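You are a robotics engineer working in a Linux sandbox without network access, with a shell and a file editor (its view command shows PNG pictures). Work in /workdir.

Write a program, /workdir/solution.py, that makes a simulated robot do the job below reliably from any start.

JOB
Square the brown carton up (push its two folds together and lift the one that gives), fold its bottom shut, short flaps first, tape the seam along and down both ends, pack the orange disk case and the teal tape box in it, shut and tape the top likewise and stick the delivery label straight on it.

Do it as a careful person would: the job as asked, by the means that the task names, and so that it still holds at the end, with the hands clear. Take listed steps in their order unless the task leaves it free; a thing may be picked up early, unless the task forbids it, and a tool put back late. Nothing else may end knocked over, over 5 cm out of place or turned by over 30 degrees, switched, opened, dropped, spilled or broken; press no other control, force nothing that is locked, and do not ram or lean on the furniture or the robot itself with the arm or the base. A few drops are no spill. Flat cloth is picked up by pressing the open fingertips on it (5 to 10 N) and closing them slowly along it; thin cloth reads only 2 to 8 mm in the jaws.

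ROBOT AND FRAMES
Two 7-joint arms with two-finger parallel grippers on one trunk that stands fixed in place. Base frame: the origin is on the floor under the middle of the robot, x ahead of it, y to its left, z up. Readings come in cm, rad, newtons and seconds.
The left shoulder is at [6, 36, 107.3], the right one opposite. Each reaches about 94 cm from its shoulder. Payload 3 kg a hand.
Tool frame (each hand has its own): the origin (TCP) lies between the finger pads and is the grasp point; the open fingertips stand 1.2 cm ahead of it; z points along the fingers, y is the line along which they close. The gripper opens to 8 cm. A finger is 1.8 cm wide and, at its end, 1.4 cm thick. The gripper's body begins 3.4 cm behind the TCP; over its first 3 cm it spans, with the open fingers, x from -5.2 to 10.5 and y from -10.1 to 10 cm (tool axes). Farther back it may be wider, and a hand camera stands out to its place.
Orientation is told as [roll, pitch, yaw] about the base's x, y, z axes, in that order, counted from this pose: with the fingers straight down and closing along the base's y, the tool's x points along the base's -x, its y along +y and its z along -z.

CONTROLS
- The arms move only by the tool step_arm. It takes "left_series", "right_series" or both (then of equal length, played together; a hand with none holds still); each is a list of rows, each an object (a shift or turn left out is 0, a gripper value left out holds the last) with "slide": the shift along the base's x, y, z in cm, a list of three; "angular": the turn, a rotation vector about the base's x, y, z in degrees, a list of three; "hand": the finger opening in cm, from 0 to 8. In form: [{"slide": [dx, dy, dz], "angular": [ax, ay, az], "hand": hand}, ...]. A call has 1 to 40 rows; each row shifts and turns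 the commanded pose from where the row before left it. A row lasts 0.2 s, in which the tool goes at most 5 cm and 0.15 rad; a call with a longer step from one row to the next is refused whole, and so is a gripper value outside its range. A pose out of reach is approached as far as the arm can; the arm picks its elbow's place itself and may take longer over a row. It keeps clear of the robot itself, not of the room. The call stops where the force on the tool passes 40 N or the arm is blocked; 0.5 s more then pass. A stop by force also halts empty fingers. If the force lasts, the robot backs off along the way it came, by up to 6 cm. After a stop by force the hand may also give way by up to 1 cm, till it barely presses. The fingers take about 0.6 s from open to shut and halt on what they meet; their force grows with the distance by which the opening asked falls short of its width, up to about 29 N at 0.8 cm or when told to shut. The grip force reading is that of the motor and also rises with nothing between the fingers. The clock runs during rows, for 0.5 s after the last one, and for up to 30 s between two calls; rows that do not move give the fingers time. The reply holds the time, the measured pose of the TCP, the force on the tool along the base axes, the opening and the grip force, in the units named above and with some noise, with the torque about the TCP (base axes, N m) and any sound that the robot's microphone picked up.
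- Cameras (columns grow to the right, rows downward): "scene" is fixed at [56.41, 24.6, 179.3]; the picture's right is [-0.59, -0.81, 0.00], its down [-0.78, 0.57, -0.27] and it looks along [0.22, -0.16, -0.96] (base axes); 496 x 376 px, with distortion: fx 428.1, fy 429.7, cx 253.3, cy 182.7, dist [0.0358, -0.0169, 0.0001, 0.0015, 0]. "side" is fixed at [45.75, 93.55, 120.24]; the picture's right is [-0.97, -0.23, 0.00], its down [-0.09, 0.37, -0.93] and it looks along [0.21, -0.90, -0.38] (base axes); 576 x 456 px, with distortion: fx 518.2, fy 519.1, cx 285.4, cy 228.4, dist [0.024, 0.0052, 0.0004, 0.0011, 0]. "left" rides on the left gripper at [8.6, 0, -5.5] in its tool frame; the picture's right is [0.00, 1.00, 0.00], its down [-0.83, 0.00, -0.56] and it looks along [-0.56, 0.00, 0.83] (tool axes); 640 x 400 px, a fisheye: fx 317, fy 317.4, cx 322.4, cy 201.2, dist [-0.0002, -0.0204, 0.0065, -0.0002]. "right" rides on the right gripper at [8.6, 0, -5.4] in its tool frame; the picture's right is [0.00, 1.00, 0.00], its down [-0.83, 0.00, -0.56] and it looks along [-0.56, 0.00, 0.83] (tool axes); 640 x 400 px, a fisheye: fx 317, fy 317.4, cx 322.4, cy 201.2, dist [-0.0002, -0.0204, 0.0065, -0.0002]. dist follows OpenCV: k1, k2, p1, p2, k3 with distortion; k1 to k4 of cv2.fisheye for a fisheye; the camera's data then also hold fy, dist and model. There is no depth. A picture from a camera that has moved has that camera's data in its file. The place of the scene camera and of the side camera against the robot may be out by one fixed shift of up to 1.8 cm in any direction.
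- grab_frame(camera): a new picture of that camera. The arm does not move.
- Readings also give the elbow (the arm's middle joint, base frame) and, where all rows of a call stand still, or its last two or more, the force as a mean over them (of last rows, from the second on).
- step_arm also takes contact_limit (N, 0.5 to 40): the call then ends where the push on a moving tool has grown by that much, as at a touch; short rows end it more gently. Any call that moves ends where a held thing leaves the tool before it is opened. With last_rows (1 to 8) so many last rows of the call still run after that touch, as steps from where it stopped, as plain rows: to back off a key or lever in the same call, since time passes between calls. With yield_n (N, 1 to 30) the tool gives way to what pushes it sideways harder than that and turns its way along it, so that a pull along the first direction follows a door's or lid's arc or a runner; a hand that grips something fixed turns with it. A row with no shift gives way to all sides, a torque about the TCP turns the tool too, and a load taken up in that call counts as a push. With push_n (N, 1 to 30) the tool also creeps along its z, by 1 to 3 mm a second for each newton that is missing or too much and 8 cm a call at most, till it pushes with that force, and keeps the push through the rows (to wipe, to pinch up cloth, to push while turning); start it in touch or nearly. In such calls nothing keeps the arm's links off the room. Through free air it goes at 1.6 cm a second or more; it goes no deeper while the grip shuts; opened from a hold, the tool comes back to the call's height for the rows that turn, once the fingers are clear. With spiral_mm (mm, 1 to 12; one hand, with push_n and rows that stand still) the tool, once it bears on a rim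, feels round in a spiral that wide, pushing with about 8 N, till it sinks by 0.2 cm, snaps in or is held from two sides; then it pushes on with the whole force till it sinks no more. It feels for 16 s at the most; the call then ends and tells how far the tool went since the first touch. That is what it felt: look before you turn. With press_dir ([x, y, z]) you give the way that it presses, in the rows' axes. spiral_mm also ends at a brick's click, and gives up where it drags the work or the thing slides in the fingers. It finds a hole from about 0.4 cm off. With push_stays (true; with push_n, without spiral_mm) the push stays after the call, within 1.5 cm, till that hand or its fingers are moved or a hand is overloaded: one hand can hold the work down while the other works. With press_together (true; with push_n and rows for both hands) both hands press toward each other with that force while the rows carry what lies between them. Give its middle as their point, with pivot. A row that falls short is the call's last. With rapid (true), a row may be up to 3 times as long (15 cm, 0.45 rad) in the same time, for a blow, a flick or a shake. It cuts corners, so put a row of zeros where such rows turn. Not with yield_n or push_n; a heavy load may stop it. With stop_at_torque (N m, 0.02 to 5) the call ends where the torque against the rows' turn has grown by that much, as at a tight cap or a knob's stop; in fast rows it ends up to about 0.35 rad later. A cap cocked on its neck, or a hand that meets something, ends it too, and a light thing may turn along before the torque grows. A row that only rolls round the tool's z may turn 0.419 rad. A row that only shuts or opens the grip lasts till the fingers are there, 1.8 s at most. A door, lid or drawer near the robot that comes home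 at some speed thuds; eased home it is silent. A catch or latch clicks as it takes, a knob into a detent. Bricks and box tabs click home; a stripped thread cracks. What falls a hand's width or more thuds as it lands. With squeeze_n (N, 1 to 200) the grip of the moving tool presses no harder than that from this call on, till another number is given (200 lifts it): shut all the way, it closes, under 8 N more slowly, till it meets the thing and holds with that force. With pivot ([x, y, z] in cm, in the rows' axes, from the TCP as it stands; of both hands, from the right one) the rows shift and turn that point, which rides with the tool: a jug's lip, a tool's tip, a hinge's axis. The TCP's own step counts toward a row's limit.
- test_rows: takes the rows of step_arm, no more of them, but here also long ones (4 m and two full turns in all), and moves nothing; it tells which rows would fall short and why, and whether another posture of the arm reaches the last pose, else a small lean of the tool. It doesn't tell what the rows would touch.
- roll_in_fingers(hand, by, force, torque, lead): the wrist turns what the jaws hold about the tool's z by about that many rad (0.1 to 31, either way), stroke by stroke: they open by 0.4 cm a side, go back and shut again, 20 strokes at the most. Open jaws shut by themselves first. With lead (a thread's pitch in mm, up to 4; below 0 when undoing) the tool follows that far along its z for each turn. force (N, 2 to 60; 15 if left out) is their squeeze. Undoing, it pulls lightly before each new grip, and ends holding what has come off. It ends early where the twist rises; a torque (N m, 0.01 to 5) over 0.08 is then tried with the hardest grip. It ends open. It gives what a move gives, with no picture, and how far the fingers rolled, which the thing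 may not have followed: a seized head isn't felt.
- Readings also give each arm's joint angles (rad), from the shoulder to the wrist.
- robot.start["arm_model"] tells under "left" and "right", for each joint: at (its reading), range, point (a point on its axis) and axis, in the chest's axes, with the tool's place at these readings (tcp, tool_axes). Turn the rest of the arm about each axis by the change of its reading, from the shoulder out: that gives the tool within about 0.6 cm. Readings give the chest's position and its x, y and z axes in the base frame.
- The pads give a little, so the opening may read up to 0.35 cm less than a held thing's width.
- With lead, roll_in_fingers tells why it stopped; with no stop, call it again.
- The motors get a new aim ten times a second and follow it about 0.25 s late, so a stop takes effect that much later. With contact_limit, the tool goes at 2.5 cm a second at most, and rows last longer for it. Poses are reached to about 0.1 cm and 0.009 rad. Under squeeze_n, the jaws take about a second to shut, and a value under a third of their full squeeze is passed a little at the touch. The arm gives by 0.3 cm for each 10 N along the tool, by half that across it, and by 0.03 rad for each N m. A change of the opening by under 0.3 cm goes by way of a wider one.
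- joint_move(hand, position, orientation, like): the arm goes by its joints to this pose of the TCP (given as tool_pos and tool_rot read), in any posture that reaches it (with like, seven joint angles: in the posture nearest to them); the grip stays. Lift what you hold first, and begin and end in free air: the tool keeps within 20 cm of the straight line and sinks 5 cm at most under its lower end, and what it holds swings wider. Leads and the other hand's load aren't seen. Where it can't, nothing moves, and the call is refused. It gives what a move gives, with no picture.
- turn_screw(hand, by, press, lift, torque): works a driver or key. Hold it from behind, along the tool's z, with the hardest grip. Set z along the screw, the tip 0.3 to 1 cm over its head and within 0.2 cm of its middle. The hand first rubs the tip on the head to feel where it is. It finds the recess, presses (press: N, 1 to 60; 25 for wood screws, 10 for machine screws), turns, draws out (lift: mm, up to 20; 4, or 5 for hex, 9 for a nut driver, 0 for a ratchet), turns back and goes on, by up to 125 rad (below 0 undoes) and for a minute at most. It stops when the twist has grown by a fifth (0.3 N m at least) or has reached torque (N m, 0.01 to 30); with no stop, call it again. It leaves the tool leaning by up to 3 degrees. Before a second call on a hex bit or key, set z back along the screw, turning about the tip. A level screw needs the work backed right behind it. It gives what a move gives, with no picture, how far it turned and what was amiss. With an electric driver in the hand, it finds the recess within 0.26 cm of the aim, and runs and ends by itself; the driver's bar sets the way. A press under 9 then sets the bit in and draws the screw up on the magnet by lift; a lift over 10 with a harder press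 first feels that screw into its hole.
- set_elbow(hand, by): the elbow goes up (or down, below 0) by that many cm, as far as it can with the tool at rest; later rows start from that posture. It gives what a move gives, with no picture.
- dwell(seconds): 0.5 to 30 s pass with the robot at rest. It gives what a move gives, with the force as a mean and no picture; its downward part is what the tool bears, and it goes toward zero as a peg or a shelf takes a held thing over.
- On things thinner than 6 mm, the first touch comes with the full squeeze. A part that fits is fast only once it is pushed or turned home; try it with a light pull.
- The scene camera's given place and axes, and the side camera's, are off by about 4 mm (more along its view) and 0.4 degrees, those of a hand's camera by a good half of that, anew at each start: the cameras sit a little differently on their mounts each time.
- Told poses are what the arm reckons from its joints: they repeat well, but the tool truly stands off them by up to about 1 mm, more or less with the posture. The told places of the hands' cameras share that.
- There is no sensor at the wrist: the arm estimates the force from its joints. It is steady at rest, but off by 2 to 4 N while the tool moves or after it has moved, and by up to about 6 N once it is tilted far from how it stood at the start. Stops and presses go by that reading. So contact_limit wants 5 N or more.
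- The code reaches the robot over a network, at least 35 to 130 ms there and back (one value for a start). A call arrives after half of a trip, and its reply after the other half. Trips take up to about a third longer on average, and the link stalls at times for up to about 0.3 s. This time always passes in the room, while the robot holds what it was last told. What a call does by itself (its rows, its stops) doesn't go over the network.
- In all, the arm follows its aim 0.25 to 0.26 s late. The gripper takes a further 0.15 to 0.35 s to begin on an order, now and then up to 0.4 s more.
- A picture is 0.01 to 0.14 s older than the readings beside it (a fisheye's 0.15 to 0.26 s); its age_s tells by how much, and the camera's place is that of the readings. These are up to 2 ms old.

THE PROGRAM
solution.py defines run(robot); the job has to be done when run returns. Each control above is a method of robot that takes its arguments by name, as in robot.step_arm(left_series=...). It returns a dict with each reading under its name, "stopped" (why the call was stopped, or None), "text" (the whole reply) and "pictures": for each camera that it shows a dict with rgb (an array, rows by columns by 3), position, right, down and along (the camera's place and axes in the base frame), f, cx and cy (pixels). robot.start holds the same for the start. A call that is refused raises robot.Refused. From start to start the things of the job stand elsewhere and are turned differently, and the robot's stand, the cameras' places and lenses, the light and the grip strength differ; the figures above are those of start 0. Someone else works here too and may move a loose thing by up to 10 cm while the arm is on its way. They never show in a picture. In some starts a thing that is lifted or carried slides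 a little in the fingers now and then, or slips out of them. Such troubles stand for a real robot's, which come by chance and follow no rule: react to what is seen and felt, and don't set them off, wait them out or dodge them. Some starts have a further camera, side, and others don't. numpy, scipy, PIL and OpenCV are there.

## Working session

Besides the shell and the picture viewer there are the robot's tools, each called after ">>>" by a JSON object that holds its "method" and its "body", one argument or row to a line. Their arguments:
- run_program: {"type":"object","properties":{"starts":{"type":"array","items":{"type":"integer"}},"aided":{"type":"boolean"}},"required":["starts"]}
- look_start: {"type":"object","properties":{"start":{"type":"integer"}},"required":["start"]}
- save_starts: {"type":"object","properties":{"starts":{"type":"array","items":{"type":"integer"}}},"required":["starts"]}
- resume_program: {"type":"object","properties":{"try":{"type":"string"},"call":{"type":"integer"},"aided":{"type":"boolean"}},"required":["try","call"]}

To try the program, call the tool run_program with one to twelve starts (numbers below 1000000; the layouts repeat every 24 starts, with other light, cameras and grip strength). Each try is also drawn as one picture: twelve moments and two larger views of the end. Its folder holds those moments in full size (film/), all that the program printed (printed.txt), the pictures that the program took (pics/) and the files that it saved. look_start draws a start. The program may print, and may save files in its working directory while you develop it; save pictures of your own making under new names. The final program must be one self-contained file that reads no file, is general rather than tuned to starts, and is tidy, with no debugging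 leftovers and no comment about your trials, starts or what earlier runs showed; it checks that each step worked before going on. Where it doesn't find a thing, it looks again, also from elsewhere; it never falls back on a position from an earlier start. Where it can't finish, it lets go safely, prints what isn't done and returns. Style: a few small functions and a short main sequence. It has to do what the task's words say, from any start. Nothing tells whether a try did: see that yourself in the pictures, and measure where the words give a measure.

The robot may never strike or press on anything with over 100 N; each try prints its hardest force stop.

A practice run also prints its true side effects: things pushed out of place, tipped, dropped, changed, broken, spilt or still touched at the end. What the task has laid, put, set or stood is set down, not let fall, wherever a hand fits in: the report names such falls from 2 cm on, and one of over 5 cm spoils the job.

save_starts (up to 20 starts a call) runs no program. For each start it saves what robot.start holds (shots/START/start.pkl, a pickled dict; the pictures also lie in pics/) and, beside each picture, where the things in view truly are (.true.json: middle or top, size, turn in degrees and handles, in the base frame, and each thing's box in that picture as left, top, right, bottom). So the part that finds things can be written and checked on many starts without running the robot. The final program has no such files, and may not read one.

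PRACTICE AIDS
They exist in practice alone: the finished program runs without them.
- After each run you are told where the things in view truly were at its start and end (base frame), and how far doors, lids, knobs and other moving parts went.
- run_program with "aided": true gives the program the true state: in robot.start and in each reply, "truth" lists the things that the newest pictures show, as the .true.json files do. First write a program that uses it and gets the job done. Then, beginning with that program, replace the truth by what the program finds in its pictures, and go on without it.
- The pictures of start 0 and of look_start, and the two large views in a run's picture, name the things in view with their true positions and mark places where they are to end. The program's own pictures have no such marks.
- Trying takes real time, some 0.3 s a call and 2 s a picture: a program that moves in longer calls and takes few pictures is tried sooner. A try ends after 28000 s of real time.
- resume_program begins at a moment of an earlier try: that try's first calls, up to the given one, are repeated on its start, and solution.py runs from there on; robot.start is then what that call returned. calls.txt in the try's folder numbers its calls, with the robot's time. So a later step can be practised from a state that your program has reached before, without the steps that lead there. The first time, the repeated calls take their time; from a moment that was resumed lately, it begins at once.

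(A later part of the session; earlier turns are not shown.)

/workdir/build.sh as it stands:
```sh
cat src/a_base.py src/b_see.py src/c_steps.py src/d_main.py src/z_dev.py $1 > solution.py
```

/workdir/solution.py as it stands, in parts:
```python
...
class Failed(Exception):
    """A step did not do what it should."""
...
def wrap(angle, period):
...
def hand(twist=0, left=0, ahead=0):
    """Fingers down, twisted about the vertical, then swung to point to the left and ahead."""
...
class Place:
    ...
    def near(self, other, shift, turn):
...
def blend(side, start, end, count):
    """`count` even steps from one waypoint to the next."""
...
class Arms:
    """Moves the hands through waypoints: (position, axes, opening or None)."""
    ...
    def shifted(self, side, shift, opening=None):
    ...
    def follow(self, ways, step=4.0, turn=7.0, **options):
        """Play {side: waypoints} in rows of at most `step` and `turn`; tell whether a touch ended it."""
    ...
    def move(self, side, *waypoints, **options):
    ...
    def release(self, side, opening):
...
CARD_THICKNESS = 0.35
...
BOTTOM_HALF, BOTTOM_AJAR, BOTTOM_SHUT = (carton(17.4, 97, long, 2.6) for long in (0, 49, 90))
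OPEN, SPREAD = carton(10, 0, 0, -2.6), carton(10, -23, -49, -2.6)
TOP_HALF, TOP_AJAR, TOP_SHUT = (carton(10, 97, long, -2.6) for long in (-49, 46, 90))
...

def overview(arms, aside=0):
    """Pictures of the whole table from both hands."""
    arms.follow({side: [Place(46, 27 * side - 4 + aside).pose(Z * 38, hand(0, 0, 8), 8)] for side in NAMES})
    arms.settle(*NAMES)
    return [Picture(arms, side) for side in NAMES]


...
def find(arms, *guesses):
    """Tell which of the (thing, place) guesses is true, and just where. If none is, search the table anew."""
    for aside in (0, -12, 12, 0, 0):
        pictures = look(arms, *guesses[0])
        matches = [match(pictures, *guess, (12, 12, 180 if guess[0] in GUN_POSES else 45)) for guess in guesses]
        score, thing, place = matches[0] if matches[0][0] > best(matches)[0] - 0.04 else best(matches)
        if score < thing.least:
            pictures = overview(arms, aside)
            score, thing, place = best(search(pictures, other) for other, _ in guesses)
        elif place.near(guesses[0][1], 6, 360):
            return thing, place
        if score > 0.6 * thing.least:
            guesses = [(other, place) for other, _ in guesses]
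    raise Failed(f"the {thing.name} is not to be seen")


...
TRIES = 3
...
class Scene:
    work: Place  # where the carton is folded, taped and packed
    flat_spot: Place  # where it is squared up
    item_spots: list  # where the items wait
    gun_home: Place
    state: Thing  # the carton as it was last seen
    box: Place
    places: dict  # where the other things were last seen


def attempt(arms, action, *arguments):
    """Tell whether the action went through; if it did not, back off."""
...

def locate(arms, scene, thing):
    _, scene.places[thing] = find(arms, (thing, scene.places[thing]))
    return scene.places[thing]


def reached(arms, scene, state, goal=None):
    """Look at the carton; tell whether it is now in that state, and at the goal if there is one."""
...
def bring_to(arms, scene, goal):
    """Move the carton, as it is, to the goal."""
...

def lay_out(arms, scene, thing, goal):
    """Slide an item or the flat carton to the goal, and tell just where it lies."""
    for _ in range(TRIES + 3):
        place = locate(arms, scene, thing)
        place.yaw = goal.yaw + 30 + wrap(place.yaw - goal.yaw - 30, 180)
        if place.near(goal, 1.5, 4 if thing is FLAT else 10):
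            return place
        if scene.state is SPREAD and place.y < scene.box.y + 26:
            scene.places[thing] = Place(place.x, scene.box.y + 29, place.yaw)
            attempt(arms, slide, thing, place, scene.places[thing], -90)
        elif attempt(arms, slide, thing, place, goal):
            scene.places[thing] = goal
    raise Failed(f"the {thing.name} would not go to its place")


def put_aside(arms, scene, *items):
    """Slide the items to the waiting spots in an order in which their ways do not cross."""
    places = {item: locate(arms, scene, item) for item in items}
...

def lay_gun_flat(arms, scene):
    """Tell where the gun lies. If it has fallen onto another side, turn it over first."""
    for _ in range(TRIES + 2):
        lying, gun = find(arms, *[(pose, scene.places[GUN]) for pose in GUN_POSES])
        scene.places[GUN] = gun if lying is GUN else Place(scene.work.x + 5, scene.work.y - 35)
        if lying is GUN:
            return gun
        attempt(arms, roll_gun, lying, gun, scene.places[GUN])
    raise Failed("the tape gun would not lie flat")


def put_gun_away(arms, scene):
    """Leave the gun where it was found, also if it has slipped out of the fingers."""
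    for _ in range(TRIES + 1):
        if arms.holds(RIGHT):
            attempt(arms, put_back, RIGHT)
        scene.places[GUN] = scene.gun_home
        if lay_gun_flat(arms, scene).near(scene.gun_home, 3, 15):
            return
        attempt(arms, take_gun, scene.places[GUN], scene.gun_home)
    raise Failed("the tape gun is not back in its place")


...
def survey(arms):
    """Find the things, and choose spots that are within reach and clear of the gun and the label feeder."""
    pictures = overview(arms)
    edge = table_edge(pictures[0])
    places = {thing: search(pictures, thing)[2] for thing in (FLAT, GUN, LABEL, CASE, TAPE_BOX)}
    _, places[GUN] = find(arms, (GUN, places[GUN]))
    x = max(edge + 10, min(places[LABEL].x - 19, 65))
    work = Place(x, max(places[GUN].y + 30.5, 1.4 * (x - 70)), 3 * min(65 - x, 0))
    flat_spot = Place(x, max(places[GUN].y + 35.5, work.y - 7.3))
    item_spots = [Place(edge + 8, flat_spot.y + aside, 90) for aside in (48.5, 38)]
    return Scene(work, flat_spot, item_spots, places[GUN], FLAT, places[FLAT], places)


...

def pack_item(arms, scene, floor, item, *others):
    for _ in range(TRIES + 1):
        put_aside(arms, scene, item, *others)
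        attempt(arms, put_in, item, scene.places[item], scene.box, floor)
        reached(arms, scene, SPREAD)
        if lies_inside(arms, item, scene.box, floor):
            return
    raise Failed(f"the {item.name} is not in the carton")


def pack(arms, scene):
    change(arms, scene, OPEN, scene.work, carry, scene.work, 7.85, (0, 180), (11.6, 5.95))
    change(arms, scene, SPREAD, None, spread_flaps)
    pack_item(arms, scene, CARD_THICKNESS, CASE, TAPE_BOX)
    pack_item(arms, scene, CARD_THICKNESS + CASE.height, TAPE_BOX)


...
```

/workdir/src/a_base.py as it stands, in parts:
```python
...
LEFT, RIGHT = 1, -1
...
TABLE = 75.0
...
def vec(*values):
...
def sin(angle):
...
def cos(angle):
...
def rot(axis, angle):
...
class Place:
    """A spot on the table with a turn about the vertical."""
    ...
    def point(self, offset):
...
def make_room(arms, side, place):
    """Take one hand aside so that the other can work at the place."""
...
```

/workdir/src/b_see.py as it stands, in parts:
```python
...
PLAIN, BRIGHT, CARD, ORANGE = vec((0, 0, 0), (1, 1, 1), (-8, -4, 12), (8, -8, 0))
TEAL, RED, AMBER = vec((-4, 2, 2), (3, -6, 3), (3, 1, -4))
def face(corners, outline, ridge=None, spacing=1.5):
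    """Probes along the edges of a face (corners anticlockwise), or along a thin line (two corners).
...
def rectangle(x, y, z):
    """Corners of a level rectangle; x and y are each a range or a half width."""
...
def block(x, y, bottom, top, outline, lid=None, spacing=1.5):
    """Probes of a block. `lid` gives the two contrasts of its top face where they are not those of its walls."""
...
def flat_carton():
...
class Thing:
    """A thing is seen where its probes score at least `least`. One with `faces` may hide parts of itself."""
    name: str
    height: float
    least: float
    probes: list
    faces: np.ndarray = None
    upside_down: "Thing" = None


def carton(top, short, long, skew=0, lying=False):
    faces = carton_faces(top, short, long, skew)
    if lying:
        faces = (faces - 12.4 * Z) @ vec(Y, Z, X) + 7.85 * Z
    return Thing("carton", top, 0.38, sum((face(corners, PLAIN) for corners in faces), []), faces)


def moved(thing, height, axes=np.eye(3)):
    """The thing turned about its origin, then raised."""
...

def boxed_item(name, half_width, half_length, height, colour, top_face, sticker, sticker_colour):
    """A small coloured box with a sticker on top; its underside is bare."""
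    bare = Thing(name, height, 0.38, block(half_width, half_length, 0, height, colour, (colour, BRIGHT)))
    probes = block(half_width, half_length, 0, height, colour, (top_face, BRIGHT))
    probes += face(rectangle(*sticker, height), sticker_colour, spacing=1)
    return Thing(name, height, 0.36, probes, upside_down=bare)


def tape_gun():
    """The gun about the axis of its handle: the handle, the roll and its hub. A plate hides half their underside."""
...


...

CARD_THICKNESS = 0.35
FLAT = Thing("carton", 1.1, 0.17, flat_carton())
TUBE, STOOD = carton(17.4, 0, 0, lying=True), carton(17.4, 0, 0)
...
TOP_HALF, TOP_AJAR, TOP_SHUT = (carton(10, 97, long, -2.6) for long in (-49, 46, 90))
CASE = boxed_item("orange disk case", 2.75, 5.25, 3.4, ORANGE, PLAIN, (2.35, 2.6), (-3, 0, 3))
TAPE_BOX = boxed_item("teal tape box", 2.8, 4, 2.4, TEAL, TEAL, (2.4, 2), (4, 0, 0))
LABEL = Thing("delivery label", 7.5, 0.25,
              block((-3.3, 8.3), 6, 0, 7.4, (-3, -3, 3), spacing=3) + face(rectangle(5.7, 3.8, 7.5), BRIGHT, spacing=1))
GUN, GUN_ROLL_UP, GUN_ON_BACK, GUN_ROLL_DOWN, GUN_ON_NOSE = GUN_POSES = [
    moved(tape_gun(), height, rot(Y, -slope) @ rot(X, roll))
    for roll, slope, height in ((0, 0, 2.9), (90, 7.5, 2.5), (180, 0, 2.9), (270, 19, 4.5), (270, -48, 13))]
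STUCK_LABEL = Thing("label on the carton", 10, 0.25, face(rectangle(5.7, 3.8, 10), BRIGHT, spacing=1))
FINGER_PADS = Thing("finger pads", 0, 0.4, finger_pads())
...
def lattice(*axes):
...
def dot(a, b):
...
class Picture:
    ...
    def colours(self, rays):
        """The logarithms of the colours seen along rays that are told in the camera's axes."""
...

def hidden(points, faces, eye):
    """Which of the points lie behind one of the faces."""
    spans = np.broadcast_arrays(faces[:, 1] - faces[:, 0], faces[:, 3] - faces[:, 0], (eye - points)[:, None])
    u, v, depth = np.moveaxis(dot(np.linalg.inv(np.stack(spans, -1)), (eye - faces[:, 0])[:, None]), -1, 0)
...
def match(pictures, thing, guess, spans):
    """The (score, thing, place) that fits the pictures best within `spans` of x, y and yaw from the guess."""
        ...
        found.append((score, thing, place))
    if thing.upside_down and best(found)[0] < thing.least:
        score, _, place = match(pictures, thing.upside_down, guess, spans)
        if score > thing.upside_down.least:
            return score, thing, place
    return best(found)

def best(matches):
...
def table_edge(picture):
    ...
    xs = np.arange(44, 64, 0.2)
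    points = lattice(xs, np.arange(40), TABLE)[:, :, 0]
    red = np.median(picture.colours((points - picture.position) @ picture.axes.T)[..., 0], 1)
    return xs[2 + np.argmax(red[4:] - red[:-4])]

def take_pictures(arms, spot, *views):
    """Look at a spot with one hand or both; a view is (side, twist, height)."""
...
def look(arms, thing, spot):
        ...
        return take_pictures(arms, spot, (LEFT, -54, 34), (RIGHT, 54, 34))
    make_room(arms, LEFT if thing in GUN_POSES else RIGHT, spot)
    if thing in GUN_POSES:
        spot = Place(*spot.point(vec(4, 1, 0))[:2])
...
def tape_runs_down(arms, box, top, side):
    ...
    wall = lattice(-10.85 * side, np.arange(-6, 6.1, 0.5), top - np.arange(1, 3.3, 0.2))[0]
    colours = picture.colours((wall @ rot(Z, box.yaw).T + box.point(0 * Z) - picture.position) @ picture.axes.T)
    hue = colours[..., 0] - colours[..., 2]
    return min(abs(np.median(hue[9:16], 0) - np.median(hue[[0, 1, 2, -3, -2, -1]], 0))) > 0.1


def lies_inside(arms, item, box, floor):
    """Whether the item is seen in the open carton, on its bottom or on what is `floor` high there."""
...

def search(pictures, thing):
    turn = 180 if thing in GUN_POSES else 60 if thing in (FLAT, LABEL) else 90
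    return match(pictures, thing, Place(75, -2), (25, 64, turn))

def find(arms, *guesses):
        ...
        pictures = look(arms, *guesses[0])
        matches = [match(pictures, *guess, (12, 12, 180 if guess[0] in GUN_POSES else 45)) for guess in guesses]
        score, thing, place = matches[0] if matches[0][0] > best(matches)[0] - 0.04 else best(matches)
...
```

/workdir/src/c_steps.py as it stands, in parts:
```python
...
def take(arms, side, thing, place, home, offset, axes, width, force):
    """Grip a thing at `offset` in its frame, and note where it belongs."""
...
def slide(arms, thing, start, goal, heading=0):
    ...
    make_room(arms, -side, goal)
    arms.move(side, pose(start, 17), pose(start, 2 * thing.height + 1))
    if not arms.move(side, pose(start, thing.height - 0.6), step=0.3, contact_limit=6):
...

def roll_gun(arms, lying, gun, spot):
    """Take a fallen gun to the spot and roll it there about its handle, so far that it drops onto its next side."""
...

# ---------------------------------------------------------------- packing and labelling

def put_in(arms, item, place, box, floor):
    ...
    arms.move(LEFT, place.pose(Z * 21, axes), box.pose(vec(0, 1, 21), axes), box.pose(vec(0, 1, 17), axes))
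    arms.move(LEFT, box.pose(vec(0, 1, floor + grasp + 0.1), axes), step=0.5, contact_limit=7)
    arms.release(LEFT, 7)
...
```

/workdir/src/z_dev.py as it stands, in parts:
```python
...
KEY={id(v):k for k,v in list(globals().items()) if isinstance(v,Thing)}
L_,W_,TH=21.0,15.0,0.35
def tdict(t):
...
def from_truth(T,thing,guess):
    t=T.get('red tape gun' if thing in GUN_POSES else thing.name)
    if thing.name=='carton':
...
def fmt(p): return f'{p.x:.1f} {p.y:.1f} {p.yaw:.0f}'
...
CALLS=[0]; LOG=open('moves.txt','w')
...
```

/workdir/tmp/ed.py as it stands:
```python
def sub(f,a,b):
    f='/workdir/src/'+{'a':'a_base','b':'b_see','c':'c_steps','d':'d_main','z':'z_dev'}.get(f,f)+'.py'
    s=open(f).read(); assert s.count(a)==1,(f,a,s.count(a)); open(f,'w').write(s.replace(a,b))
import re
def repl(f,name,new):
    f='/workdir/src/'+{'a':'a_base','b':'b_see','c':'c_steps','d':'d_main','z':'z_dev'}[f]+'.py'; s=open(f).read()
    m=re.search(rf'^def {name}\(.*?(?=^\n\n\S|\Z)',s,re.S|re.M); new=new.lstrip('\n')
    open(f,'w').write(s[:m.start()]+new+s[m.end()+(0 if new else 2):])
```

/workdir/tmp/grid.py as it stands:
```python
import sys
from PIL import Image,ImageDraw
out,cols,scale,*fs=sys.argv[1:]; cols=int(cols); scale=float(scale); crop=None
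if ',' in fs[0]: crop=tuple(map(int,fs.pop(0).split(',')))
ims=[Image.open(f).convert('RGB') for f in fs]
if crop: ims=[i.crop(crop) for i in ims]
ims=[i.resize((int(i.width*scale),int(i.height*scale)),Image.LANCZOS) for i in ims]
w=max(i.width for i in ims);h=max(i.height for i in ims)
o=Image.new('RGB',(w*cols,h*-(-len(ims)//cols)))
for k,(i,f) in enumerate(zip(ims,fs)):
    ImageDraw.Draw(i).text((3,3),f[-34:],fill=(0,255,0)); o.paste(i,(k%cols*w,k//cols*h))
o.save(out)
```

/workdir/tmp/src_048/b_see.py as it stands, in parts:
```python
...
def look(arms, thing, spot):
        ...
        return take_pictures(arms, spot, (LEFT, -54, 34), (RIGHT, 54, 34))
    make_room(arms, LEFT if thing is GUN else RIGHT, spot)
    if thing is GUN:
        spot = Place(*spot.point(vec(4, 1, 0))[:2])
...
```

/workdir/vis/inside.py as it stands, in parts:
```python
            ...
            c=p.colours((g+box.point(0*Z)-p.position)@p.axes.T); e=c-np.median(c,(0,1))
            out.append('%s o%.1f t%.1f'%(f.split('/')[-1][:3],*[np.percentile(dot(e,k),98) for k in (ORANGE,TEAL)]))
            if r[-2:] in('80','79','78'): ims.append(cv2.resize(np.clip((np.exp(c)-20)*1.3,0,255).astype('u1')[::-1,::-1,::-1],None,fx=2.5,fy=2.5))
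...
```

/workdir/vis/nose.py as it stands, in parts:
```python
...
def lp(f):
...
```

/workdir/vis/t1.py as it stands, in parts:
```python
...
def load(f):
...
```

View /workdir/tmp/o.png

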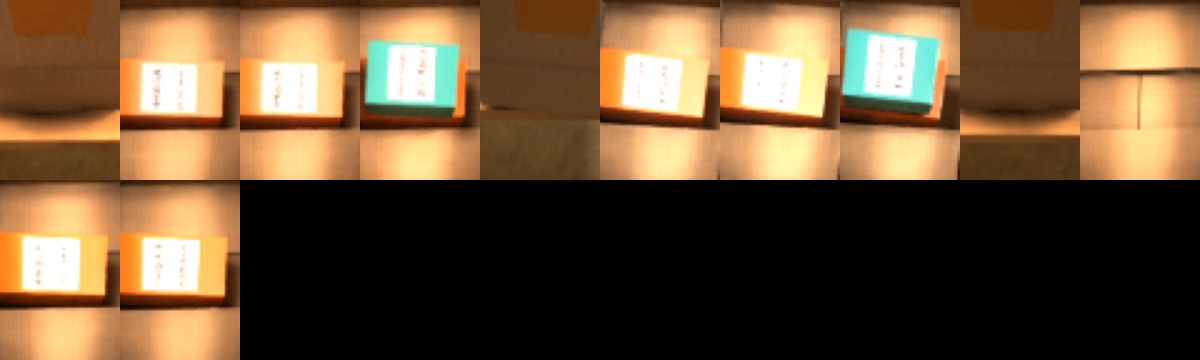

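```bash
cd /workdir && sed -i 's/for k in (ORANGE,TEAL)/for k in (vec(5,-5,0),vec(-2,2,0))/' vis/inside.py && python3 vis/inside.py | tail -9
cat > tmp/e1.py <<'E'
from ed import *
sub('b','''    """A thing is seen where its probes score at least `least`. One with `faces` may hide parts of itself."""
    name: str
    height: float
    least: float
    probes: list
    faces: np.ndarray = None
    upside_down: "Thing" = None
''','''    """A thing is seen where its probes score at least `least`."""
    name: str
    height: float
    least: float
    probes: list
    turn: float = 45  # how far either way its yaw is searched
    faces: np.ndarray = None  # may hide parts of it
    fallen: tuple = ()  # the other ways in which it can come to rest
    tint: tuple = None  # weighs the logarithms of its colour against those of card to more than 1
''')
sub('b','for corners in faces), []), faces)','for corners in faces), []), faces=faces)')
repl('b','moved','')
repl('b','boxed_item','''def boxed_item(name, size, colour, tint, top_face, sticker, sticker_colour):
    """A small coloured box with a sticker on top. It may fall onto that, onto a side or onto an end."""
    def body(x, y, z, top=colour):
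        return block(x / 2, y / 2, 0, z, colour, (top, BRIGHT))

    width, length, height = size
    shapes = size, (length, height, width), (width, height, length)
    fallen = tuple(Thing(name, shape[2], 0.38, body(*shape), 90) for shape in shapes)
    probes = body(*size, top_face) + face(rectangle(*sticker, height), sticker_colour, spacing=1)
    return Thing(name, height, 0.36, probes, 90, fallen=fallen, tint=tint)
''')
repl('b','tape_gun','''def tape_gun(roll, slope, height, *fallen):
    """The gun's handle, roll and hub, turned about the handle and sloped. A plate hides half their underside."""
    probes = block((-10.6, 2.3), 1.1, -1.5, 1.5, RED) + face(rectangle((-10.6, 2.3), 1.1, -1.5)[::-1], RED, PLAIN)
    for up in (1, -1):
        for radius, *contrasts in ((3.8, RED), (5, AMBER, PLAIN)):
            rim = [HUB + (radius * cos(a), radius * sin(a) * up, 2.55 * up) for a in range(0, 360, 20)]
            probes += [probe for probe in face(rim, *contrasts, spacing=2) if up > 0 or probe[0][1] > 4]
    axes = rot(Y, -slope) @ rot(X, roll)
    probes = [(axes @ point + height * Z, axes @ along, axes @ normal, *rest) for point, along, normal, *rest in probes]
    return Thing("tape gun", height, 0.35, probes, 180, fallen=fallen, hub=axes @ HUB)
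''')
sub('b','''to more than 1
''','''to more than 1
    hub: np.ndarray = None  # the middle of the tape roll
''')
sub('b','''CARD_THICKNESS = 0.35
FLAT = Thing("carton", 1.1, 0.17, flat_carton())''','''FLAT = Thing("carton", 1.1, 0.17, flat_carton(), 60)''')
sub('b','''CASE = boxed_item("orange disk case", 2.75, 5.25, 3.4, ORANGE, PLAIN, (2.35, 2.6), (-3, 0, 3))
TAPE_BOX = boxed_item("teal tape box", 2.8, 4, 2.4, TEAL, TEAL, (2.4, 2), (4, 0, 0))
LABEL = Thing("delivery label", 7.5, 0.25,
              block((-3.3, 8.3), 6, 0, 7.4, (-3, -3, 3), spacing=3) + face(rectangle(5.7, 3.8, 7.5), BRIGHT, spacing=1))
GUN, GUN_ROLL_UP, GUN_ON_BACK, GUN_ROLL_DOWN, GUN_ON_NOSE = GUN_POSES = [
    moved(tape_gun(), height, rot(Y, -slope) @ rot(X, roll))
    for roll, slope, height in ((0, 0, 2.9), (90, 7.5, 2.5), (180, 0, 2.9), (270, 19, 4.5), (270, -48, 13))]
''','''CASE = boxed_item("orange disk case", (5.5, 10.5, 3.4), ORANGE, (5, -5, 0), PLAIN, (2.35, 2.6), (-3, 0, 3))
TAPE_BOX = boxed_item("teal tape box", (5.6, 8, 2.4), TEAL, (-2, 2, 0), TEAL, (2.4, 2), (4, 0, 0))
LABEL = Thing("delivery label", 7.5, 0.25, block((-3.3, 8.3), 6, 0, 7.4, (-3, -3, 3), spacing=3)
              + face(rectangle(5.7, 3.8, 7.5), BRIGHT, spacing=1), 60)
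HUB = vec(8.3, 2.6, 0)
GUN_ROLL_UP, GUN_ROLL_DOWN = tape_gun(90, 7.5, 2.5), tape_gun(270, 19, 4.5)
GUN_ON_BACK, GUN_ON_NOSE = tape_gun(180, 0, 2.9), tape_gun(270, -48, 13)
GUN = tape_gun(0, 0, 2.9, GUN_ROLL_UP, GUN_ROLL_DOWN, GUN_ON_BACK, GUN_ON_NOSE)
''')
sub('b','''    if thing.upside_down and best(found)[0] < thing.least:
        score, _, place = match(pictures, thing.upside_down, guess, spans)
        if score > thing.upside_down.least:
            return score, thing, place
''','')
sub('b','''

def hidden(points''','''
    def colours_at(self, place, offsets):
        return self.colours((place.point(0 * Z) + offsets @ rot(Z, place.yaw).T - self.position) @ self.axes.T)


def hidden(points''')
sub('b','''    points = lattice(xs, np.arange(40), TABLE)[:, :, 0]
    red = np.median(picture.colours((points - picture.position) @ picture.axes.T)[..., 0], 1)
''','''    red = np.median(picture.colours_at(Place(0, 0), lattice(xs, np.arange(40), 0)[:, :, 0])[..., 0], 1)
''')
sub('b','''    colours = picture.colours((wall @ rot(Z, box.yaw).T + box.point(0 * Z) - picture.position) @ picture.axes.T)
    hue = colours[..., 0] - colours[..., 2]
''','''    hue = dot(picture.colours_at(box, wall), vec(1, 0, -1))
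''')
repl('b','lies_inside','''def lies_inside(arms, item, box):
    """Whether the item's colour shows in the open carton."""
    make_room(arms, RIGHT, box)
    picture, = take_pictures(arms, Place(box.x + 7, box.y), (LEFT, 0, 24))
    floor = lattice(np.arange(-9, 9, 0.25), np.arange(-6, 6, 0.25), 3)[:, :, 0]
    hue = dot(picture.colours_at(box, floor), item.tint)
    return np.percentile(hue, 98) - np.median(hue) > 1
''')
repl('b','search','''def search(pictures, thing):
    return match(pictures, thing, Place(75, -2), (25, 64, thing.turn))
''')
sub('b','''(12, 12, 180 if guess[0] in GUN_POSES else 45))''','''(12, 12, guess[0].turn))''')
sub('b','''    make_room(arms, LEFT if thing in GUN_POSES else RIGHT, spot)
    if thing in GUN_POSES:''','''    make_room(arms, LEFT if thing is GUN else RIGHT, spot)
    if thing is GUN:''')
E
cd tmp && python3 e1.py; cd ..; grep -n -B3 -A3 "def boxed_item" src/b_see.py | head -12; ls runs/051_start48/*.pkl | head -40 | xargs -n1 basename | tr '\n' ' '
```

```text
076_start75 213 o0.8 t0.2 | 277 o1.8 t0.7 | 306 o2.6 t1.6
076_start76 263 o1.8 t0.6 | 301 o3.0 t1.6
076_start77 212 o0.8 t0.2 | 276 o2.0 t0.7 | 305 o3.0 t1.5
076_start78 212 o0.7 t0.3 | 276 o1.8 t0.6 | 302 o1.8 t0.7 | 331 o2.5 t1.6
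076_start79 212 o0.9 t0.2 | 276 o1.6 t0.7 | 303 o1.7 t0.7 | 345 o2.6 t1.5
076_start80 212 o0.8 t0.2 | 274 o0.3 t0.1 | 320 o1.8 t0.8 | 346 o1.8 t0.8
076_start81 198 o0.8 t0.2 | 263 o1.8 t0.7 | 291 o2.7 t1.6
076_start82 197 o0.8 t0.2 | 262 o1.7 t0.6 | 300 o2.6 t1.6
076_start83 200 o0.8 t0.2 | 265 o1.7 t0.7 | 293 o2.6 t1.5
77-    return Thing("carton", top, 0.38, sum((face(corners, PLAIN) for corners in faces), []), faces=faces)
78-
79-
80:def boxed_item(name, size, colour, tint, top_face, sticker, sticker_colour):
81-    """A small coloured box with a sticker on top. It may fall onto that, onto a side or onto an end."""
82-    def body(x, y, z, top=colour):
83-        return block(x / 2, y / 2, 0, z, colour, (top, BRIGHT))
ends1.pkl ends2.pkl ends3.pkl ends4.pkl look01_FLAT.pkl look02_GUN.pkl look03_CASE.pkl look04_TAPE_BOX.pkl look05_TAPE_BOX.pkl look06_TAPE_BOX.pkl look07_CASE.pkl look08_CASE.pkl look09_FLAT.pkl look10_FLAT.pkl look11_TUBE.pkl look12_STOOD.pkl look13_BOTTOM_HALF.pkl look14_BOTTOM_HALF.pkl look15_BOTTOM_AJAR.pkl look16_GUN.pkl look17_GUN.pkl look18_BOTTOM_SHUT.pkl look19_OPEN.pkl look20_SPREAD.pkl look21_CASE.pkl look22_TAPE_BOX.pkl look23_TAPE_BOX.pkl look24_CASE.pkl look25_CASE.pkl look26_SPREAD.pkl look27_IN.pkl look28_TAPE_BOX.pkl look29_TAPE_BOX.pkl look30_TAPE_BOX.pkl look31_TAPE_BOX.pkl look32_SPREAD.pkl look33_IN.pkl look34_TOP_HALF.pkl look35_TOP_AJAR.pkl look36_GUN.pkl 
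```

```bash
cd /workdir && sed -i 's/TEAL, (-2, 2, 0), TEAL/TEAL, (-1.8, 1.8, 0), TEAL/' src/b_see.py && cat > vis/fall.py <<'E'
import sys,json; sys.path+=['/workdir/vis']
from t1 import *
from multiprocessing import Pool
def one(f):
    pics,ex=load(f); k=globals()[ex['key']]; g=Place(**ex['guess']); t=time.time()
    r=[match(pics,p,g,(12,12,90)) for p in (k,*k.fallen)]
    o=TAPE_BOX if k is CASE else CASE
    return f,[q[0] for q in r],time.time()-t
if __name__=='__main__':
  for key in ('CASE','TAPE_BOX'):
    fs=[f for f in sorted(glob.glob(f'/workdir/runs/051_start*/look*_{key}.pkl'))][::2]
    r=[q for q in Pool(2).map(one,fs) if q[1][0]>.3]; a=np.array([q[1] for q in r])
    print(key,len(r),'min',a.min(0).round(2),'median',np.median(a,0).round(2),'max',a.max(0).round(2),'worst margin',(a[:,:1]-a).min(0).round(2),np.mean([q[2] for q in r]))
E
python3 vis/fall.py; cat > vis/f73.py <<'E'
import sys; sys.path+=['/workdir/vis']
from nose import *
for n in sorted(glob.glob('/workdir/runs/076_start73/pics/3[2-5]*_left.json')):
    p=lp(n[:-5]); print(n[-13:],p.position.round(0),' | '.join('%.2f %.1f %.1f %.0f'%(s,q.x,q.y,q.yaw) for s,_,q in [match([p],k,Place(61,48),(12,12,90)) for k in (CASE,*CASE.fallen)]))
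E
python3 vis/f73.py
```

```text
CASE 40 min [0.51 0.24 0.22 0.21] median [0.68 0.33 0.29 0.25] max [0.74 0.64 0.47 0.48] worst margin [0.   0.05 0.19 0.21] 0.5275248646736145
TAPE_BOX 49 min [0.66 0.64 0.28 0.28] median [0.74 0.74 0.33 0.42] max [0.8  0.79 0.49 0.51] worst margin [ 0.   -0.02  0.22  0.24] 0.4308290384253677
322_left.json [ 40.  54. 101.] 0.31 63.2 40.4 -20 | 0.26 63.7 46.2 -102 | 0.53 62.4 47.8 -25 | 0.31 59.9 48.6 -28
325_left.json [ 37.  23. 117.] 0.32 53.5 48.6 1 | 0.40 62.8 48.9 64 | 0.53 62.1 48.1 -24 | 0.30 55.5 44.7 59
330_left.json [ 46. -29. 102.] 0.12 57.8 41.3 9 | 0.17 47.2 35.9 9 | 0.15 55.1 42.9 -82 | 0.11 52.3 33.9 -82
333_left.json [ 37.  11. 117.] 0.28 53.5 47.7 -1 | 0.38 62.8 49.6 62 | 0.50 62.2 48.3 -22 | 0.25 61.1 43.2 79
339_left.json [ 46. -29. 103.] 0.11 58.0 39.1 8 | 0.18 47.2 36.3 16 | 0.11 53.7 52.0 -82 | 0.11 52.4 34.4 -83
342_left.json [ 37.  35. 117.] 0.29 53.6 49.3 1 | 0.32 63.6 48.7 -104 | 0.54 62.2 47.9 -24 | 0.31 57.3 47.0 -17
347_left.json [ 34.  47. 101.] 0.29 55.3 42.2 84 | 0.31 64.9 48.1 75 | 0.56 62.4 47.8 -24 | 0.32 56.0 47.7 86
350_left.json [ 37.  23. 117.] 0.31 53.5 48.6 1 | 0.40 62.8 48.9 64 | 0.54 62.1 48.1 -24 | 0.31 55.5 44.7 59
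356_left.json [ 46. -29. 102.] 0.11 58.3 35.1 9 | 0.16 47.0 36.1 9 | 0.13 53.1 55.7 -81 | 0.10 52.1 34.3 99
359_left.json [ 37.  23. 117.] 0.31 53.5 48.6 1 | 0.40 62.8 49.0 64 | 0.53 62.1 48.1 -25 | 0.29 55.6 44.9 59
```

```bash
cd /workdir && cat > tmp/e1.py <<'E'
from ed import *
repl('c','roll_gun','')
sub('c','''# ---------------------------------------------------------------- packing and labelling
''','''# ---------------------------------------------------------------- setting right what has fallen

def roll_over(arms, side, lying, place, spot, grasp, width, roll):
    """Take a fallen thing to the spot and tilt it there so far that it drops onto its next side."""
    def pose(roll, height, back=0):
        return spot.pose(vec(grasp[0], 0, height), hand(0, roll), None, Z * back)

    high, low = max(grasp[2] + 5, 13), 0.7 + 10.2 * sin(abs(roll)) - 3.4 * cos(roll)
    take(arms, side, lying, place, spot, grasp, hand(), width, 200 if side == RIGHT else 25)
    arms.move(side, arms.shifted(side, Z * 8), pose(0, high), pose(roll, high), step=3)
    arms.move(side, pose(roll, low), step=0.5, contact_limit=8)
    arms.release(side, 6)
    arms.move(side, pose(roll, arms.aim[side][0][2] - TABLE + 0.5, 10), step=1)
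    arms.move(side, pose(roll / 2, 24, 5))


def roll_gun(arms, lying, gun, spot):
    width, roll = {GUN_ROLL_UP: (3.4, -50), GUN_ON_BACK: (2.2, 75)}.get(lying, (3.4, 50))
    handle = vec(-5.4, 0, 19) if lying is GUN_ON_NOSE else vec(-2.7, 0, lying.height - 0.2)
    roll_over(arms, RIGHT, lying, gun, spot, handle, width, roll)


def roll_item(arms, item, lying, place, spot):
    place.yaw = wrap(place.yaw + 20, 180) - 20
    roll_over(arms, LEFT, lying, place, Place(spot.x, spot.y), Z * (lying.height - 0.8), item.height, -45)


def drag_gun(arms, lying, gun, box, spot):
    """Press the fingertips on the roll of a gun that lies too near the carton to be gripped, and drag it clear."""
    x, y, _ = gun.point(lying.hub)
    axes = hand(90 if y < box.y - 12.5 else 180)
    arms.move(RIGHT, Place(x, y).pose(Z * 28, axes, 2), Place(x, y).pose(Z * 16, axes), step=2)
    if not arms.move(RIGHT, Place(x, y).pose(Z * 4, axes), step=0.4, contact_limit=7):
        raise Failed("the fingertips met nothing")
    low = Z * (arms.aim[RIGHT][0][2] - TABLE - 0.4)
    arms.move(RIGHT, *[place.pose(low, axes) for place in (Place(x, y), Place(x, spot.y), spot)], step=1.2)
    arms.move(RIGHT, arms.shifted(RIGHT, Z * 12))


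# ---------------------------------------------------------------- packing and labelling
''')
sub('c','pose(start, 2 * thing.height + 1)','pose(start, thing.height + 4.5)')
sub('b','''def overview(arms, aside=0):
    """Pictures of the whole table from both hands."""
    arms.follow({side: [Place(46, 27 * side - 4 + aside)''','''def overview(arms, ahead=0, aside=0):
    """Pictures of the whole table from both hands."""
    arms.follow({side: [Place(46 + ahead, 27 * side - 4 + aside)''')
sub('b','for aside in (0, -12, 12, 0, 0):','for shift in ((0, 0), (20, -12), (20, 12), (0, -12), (0, 12)):')
sub('b','overview(arms, aside)','overview(arms, *shift)')
sub('d','''    places: dict  # where the other things were last seen
''','''    places: dict  # where the other things were last seen
    poses: dict  # and how they lay
''')
sub('d','FLAT, places[FLAT], places)','FLAT, places[FLAT], places, {})')
repl('d','locate','''def locate(arms, scene, thing):
    """Tell where a thing is, and note how it lies."""
    guesses = [(pose, scene.places[thing]) for pose in (thing, *thing.fallen)]
    scene.poses[thing], scene.places[thing] = find(arms, *guesses)
    return scene.places[thing]
''')
repl('d','lay_out','''def lay_out(arms, scene, thing, goal):
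    """Lay an item or the flat carton flat at the goal, and tell just where it lies."""
    for _ in range(2 * TRIES + 1):
        place, lying = locate(arms, scene, thing), scene.poses[thing]
        place.yaw = goal.yaw + 30 + wrap(place.yaw - goal.yaw - 30, 180)
        if lying.height == thing.height and place.near(goal, 1.5, 4 if thing is FLAT else 10):
            return place
        if scene.state is SPREAD and place.y < scene.box.y + 26:
            scene.places[thing] = Place(place.x, scene.box.y + 29, place.yaw)
            attempt(arms, slide, lying, place, scene.places[thing], -90)
        elif lying.height > thing.height:
            scene.places[thing] = goal
            attempt(arms, roll_item, thing, lying, place, goal)
        elif attempt(arms, slide, lying, place, goal):
            scene.places[thing] = goal
    raise Failed(f"the {thing.name} would not go to its place")
''')
repl('d','lay_gun_flat','''def lay_gun_flat(arms, scene):
    """Tell where the gun lies. If it has fallen, first get it clear of the carton and onto its proper side."""
    spot = Place(scene.work.x + 5, scene.work.y - 34)
    for _ in range(2 * TRIES + 1):
        gun, lying = locate(arms, scene, GUN), scene.poses[GUN]
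        if gun.y > scene.box.y - 22:
            attempt(arms, drag_gun, lying, gun, scene.box, spot)
        elif lying is not GUN:
            attempt(arms, roll_gun, lying, gun, spot)
        else:
            return gun
        scene.places[GUN] = spot
    raise Failed("the tape gun would not lie flat")
''')
repl('d','put_gun_away','''def put_gun_away(arms, scene):
    """Leave the gun where it was found, also if it has slipped out of the fingers."""
    for _ in range(2 * TRIES):
        if RIGHT in arms.homes:
            attempt(arms, put_back, RIGHT)
        scene.places[GUN] = Place(*arms.aim[RIGHT][0][:2], scene.gun_home.yaw)
        if lay_gun_flat(arms, scene).near(scene.gun_home, 3, 15):
            return
        attempt(arms, take_gun, scene.places[GUN], scene.gun_home)
    raise Failed("the tape gun is not back in its place")
''')
repl('d','pack_item','''def pack_item(arms, scene, floor, item, *others):
    for _ in range(2 * TRIES):
        put_aside(arms, scene, item, *others)
        attempt(arms, put_in, scene.poses[item], scene.places[item], scene.box, floor)
        reached(arms, scene, SPREAD)
        if lies_inside(arms, item, scene.box):
            return
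    raise Failed(f"the {item.name} is not in the carton")
''')
sub('d','''    pack_item(arms, scene, CARD_THICKNESS, CASE, TAPE_BOX)
    pack_item(arms, scene, CARD_THICKNESS + CASE.height, TAPE_BOX)''','''    pack_item(arms, scene, 0, CASE, TAPE_BOX)
    pack_item(arms, scene, CASE.height, TAPE_BOX)''')
sub('c','floor + grasp + 0.1)','floor + grasp + 0.45)')
sub('z',"t=T.get('red tape gun' if thing in GUN_POSES else thing.name)","t=T.get('red tape gun' if thing.name=='tape gun' else thing.name)")
sub('z',"L_,W_,TH=","KEY.update({id(p):KEY[id(t)][:4]+n for t in (CASE,TAPE_BOX) for p,n in zip(t.fallen,('_back','_side','_end'))})\nL_,W_,TH=")
E
cd tmp && python3 e1.py; cd ..; awk 'length>120' src/[abcd]_*.py; grep -n "GUN_POSES\|CARD_THICK\|moved(" src/*.py; grep -n -B4 -A1 "setting right" src/c_steps.py
cat > ex/dg.py <<'E'
# drop the gun on purpose at given shares of the approach, and recover
_find=find
def find(arms,*g):
    t,p=_find(arms,*g)
    if t.name!='carton': print('  ',f'#{CALLS[0]}',KEY[id(t)],fmt(p),flush=True)
    return t,p
def snap(arms,name): cv2.imwrite(f'{name}.png',arms.robot.grab_frame(camera='scene')['pictures']['scene']['rgb'][...,::-1])
def drop_run(arms,box,top,share):
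    gun=rot(Y,90)@rot(X,90); end=box.pose(vec(7,-19,top-2)-gun@vec(17.65,-3.5,-.2),gun@hand())
    way=list(blend(RIGHT,arms.aim[RIGHT],end,25)); k=int(share*25)
    way=[(p,a,6 if i>=k else None) for i,(p,a,_) in enumerate(way[:k+4])]
    arms.homes.pop(RIGHT); arms.move(RIGHT,*way,step=4,turn=8); raise Failed('dropped')
def run(robot):
    arms=Arms(robot); scene=Scene(BOX,BOX,[],HOME,STATE,BOX,{GUN:HOME},{})
    shut = BOTTOM_SHUT if STATE is BOTTOM_AJAR else TOP_SHUT
    try:
        for i,share in enumerate(SHARES):
            reached(arms,scene,STATE); print('trial',i,share,'box',fmt(scene.box),flush=True); bring_to(arms,scene,scene.work)
            globals()['run_tape']=lambda a,b,t: drop_run(a,b,t,share)
            attempt(arms,tape_seam,scene.box,shut.height,lay_gun_flat(arms,scene),HOME); snap(arms,f'drop{i}')
            put_gun_away(arms,scene)
    except Failed as f: print('FAILED',f); snap(arms,'failed')
E
cat > ex/g4.py <<'E'
_find=find
def find(arms,*g):
    t,p=_find(arms,*g); print('  ',f'#{CALLS[0]}',KEY[id(t)],fmt(p),flush=True); return t,p
def run(robot):
    arms=Arms(robot); scene=Scene(BOX,BOX,[],HOME,BOTTOM_AJAR,BOX,{GUN:HOME},{})
    try: put_gun_away(arms,scene)
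    except Failed as f: print('failed',f)
E
sh build.sh ex/g4.py; echo "HOME=Place(83,-43.5,2); BOX=Place(67,-4.8,-5)" >> solution.py; python3 -c "import solution"; rm -f looks.txt moves.txt
```

```text
248-    hold_shut(arms, box, top - 0.2)
249-    run_tape(arms, box, top)
250-
251-
252:# ---------------------------------------------------------------- setting right what has fallen
253-
```

>>> {"method": "resume_program", "body": {
  "try": "075_start66",
  "call": 132
}}

```text
start 66: the program ran to its end; ended at 528 s after 55 calls; force stops 1, the hardest at 40 N; side effects: none; picture: runs/077_start66/film.png
truly, at the start (base frame, cm): brown carton middle [65.9, -9.1, 75.2], turned -80.0 degrees; orange disk case middle [74.2, 8.9, 76.7], turned 116.0 degrees; brown carton inside top [61.8, -9.8, 82.8], turned -80.0 degrees; teal tape box middle [68.0, 22.8, 76.2], turned -166.0 degrees; delivery label middle [91.4, 7.6, 82.5], turned -76.0 degrees; brown carton back wall middle [68.6, -23.8, 76.1], turned to 178.0 degrees (shut 90.0, open 0.0); brown carton back bottom flap middle [60.1, -25.4, 76.1], turned to 0.0 degrees (shut 90.0, open 0.0); brown carton right bottom flap middle [61.0, -28.3, 75.4], turned to -0.0 degrees (shut 90.0, open 0.0); brown carton back top flap middle [77.1, -22.3, 76.1], turned to 0.0 degrees (shut 90.0, open 0.0); brown carton front bottom flap middle [57.4, -10.6, 75.2], turned to 0.0 degrees (shut 90.0, open 0.0); brown carton left wall middle [65.4, -6.1, 75.8], turned to 2.0 degrees (shut 90.0, open 0.0); brown carton left bottom flap middle [57.3, -7.6, 75.8], turned to 0.0 degrees (shut 90.0, open 0.0); brown carton front top flap middle [74.4, -7.5, 75.2], turned to 0.0 degrees (shut 90.0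, open 0.0); brown carton left top flap middle [73.5, -4.6, 75.8], turned to 0.0 degrees (shut 90.0, open 0.0); red tape gun middle [87.7, -41.7, 77.9], turned 1.0 degrees; label feeder middle [93.9, 8.2, 78.7], turned -76.0 degrees
truly, at the end (base frame, cm): brown carton middle [65.9, -12.2, 87.4], turned -5.0 degrees; orange disk case middle [64.9, 29.9, 76.7], turned 92.0 degrees; brown carton inside top [66.5, -4.5, 91.6], turned -5.0 degrees; teal tape box middle [65.1, 40.4, 76.2], turned 93.0 degrees; delivery label middle [91.4, 7.6, 82.5], turned -76.0 degrees; brown carton front bottom flap middle [66.1, -9.2, 94.5], turned to 52.7 degrees (shut 90.0, open 0.0); brown carton left bottom flap middle [60.0, -4.1, 91.3], turned to 97.7 degrees (shut 90.0, open 0.0); brown carton left wall middle [56.2, -3.6, 87.4], turned to 87.4 degrees (shut 90.0, open 0.0); brown carton back bottom flap middle [67.6, 0.0, 94.5], turned to 52.8 degrees (shut 90.0, open 0.0); brown carton right bottom flap middle [73.7, -5.0, 91.3], turned to 98.3 degrees (shut 90.0, open 0.0); brown carton left top flap middle [56.2, -3.6, 79.2], turned to -0.0 degrees (shut 90.0, open 0.0); brown carton front top flap middle [65.9, -12.1, 78.8], turned to 1.1 degrees (shut 90.0, open 0.0); brown carton back wall middle [67.8, 3.0, 87.4], turned to 92.6 degrees (shut 90.0, open 0.0)
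truly, parts that move: brown carton back wall turns from 90 (shut) to 0 (open) degrees: 178 at the start, 45 to 178 on the way, 92.6 at the end; brown carton back bottom flap turns from 90 (shut) to 0 (open) degrees: 0 at the start, 0 to 90.5 on the way, 52.8 at the end; brown carton right bottom flap turns from 90 (shut) to 0 (open) degrees: -0 at the start, -0 to 165.6 on the way, 98.3 at the end; brown carton back top flap turns from 90 (shut) to 0 (open) degrees: 0 at the start, 0 to 1.8 on the way, 1.4 at the end; brown carton front bottom flap turns from 90 (shut) to 0 (open) degrees: 0 at the start, -2 to 90.5 on the way, 52.7 at the end; brown carton left wall turns from 90 (shut) to 0 (open) degrees: 2 at the start, 2 to 135 on the way, 87.4 at the end; brown carton left bottom flap turns from 90 (shut) to 0 (open) degrees: 0 at the start, 0 to 164.5 on the way, 97.7 at the end; brown carton front top flap turns from 90 (shut) to 0 (open) degrees: 0 at the start, 0 to 1.6 on the way, 1.1 at the end
failed the tape gun is not to be seen
```

```bash
cd /workdir && awk '/#/{printf "\n%s %s",$1,$2; $1=$2=""} {gsub(/GUN_/,""); gsub(/ +/," "); printf " |%s",$0}' runs/077_start66/looks.txt | head -7 | cut -c1-220; P=runs/077_start66/pics; python3 tmp/grid.py tmp/o.png 3 0.66 $(ls $P/*_right.png | sed -n '2,4p;7p') $(ls $P/*_left.png | sed -n '3,4p')
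```

```text
1 #7 | GUN 72.1 -23.5 17 s0.34 | ROLL_UP 75.2 -14.1 169 s0.15  | ROLL_DOWN 80.8 -18.7 -86 s0.16  | ON_BACK 71.8 -23.3 49 s0.23  | ON_NOSE 71.7 -20.7 29 s0.22 
2 #11 | GUN 80.1 -10.0 -115 s0.18 | ROLL_UP 65.3 44.7 87 s0.12  | ROLL_DOWN 63.4 37.0 -103 s0.17  | ON_BACK 83.5 -25.9 140 s0.13  | ON_NOSE 68.9 -21.7 16 s0.16 
3 #18 | GUN 72.2 -23.4 17 s0.34 | ROLL_UP 75.5 -19.4 -157 s0.15  | ROLL_DOWN 80.7 -19.4 -119 s0.18  | ON_BACK 72.0 -23.1 49 s0.22  | ON_NOSE 71.8 -20.6 29 s0.24 
4 #22 | GUN 79.6 -9.8 -110 s0.20 | ROLL_UP 74.6 -12.1 -47 s0.18  | ROLL_DOWN 86.9 -23.0 135 s0.15  | ON_BACK 78.7 -27.5 104 s0.12  | ON_NOSE 75.0 -24.5 40 s0.21 
5 #29 | GUN 72.2 -23.5 18 s0.34 | ROLL_UP 75.2 -14.0 169 s0.16  | ROLL_DOWN 80.8 -18.7 -86 s0.17  | ON_BACK 72.0 -23.1 49 s0.22  | ON_NOSE 71.9 -20.6 29 s0.24 
6 #33 | GUN 79.9 -10.0 -112 s0.20 | ROLL_UP 62.7 48.4 107 s0.14  | ROLL_DOWN 70.4 49.9 -81 s0.14  | ON_BACK 82.4 -10.6 -95 s0.15  | ON_NOSE 75.9 -18.7 -1 s0.18 
```

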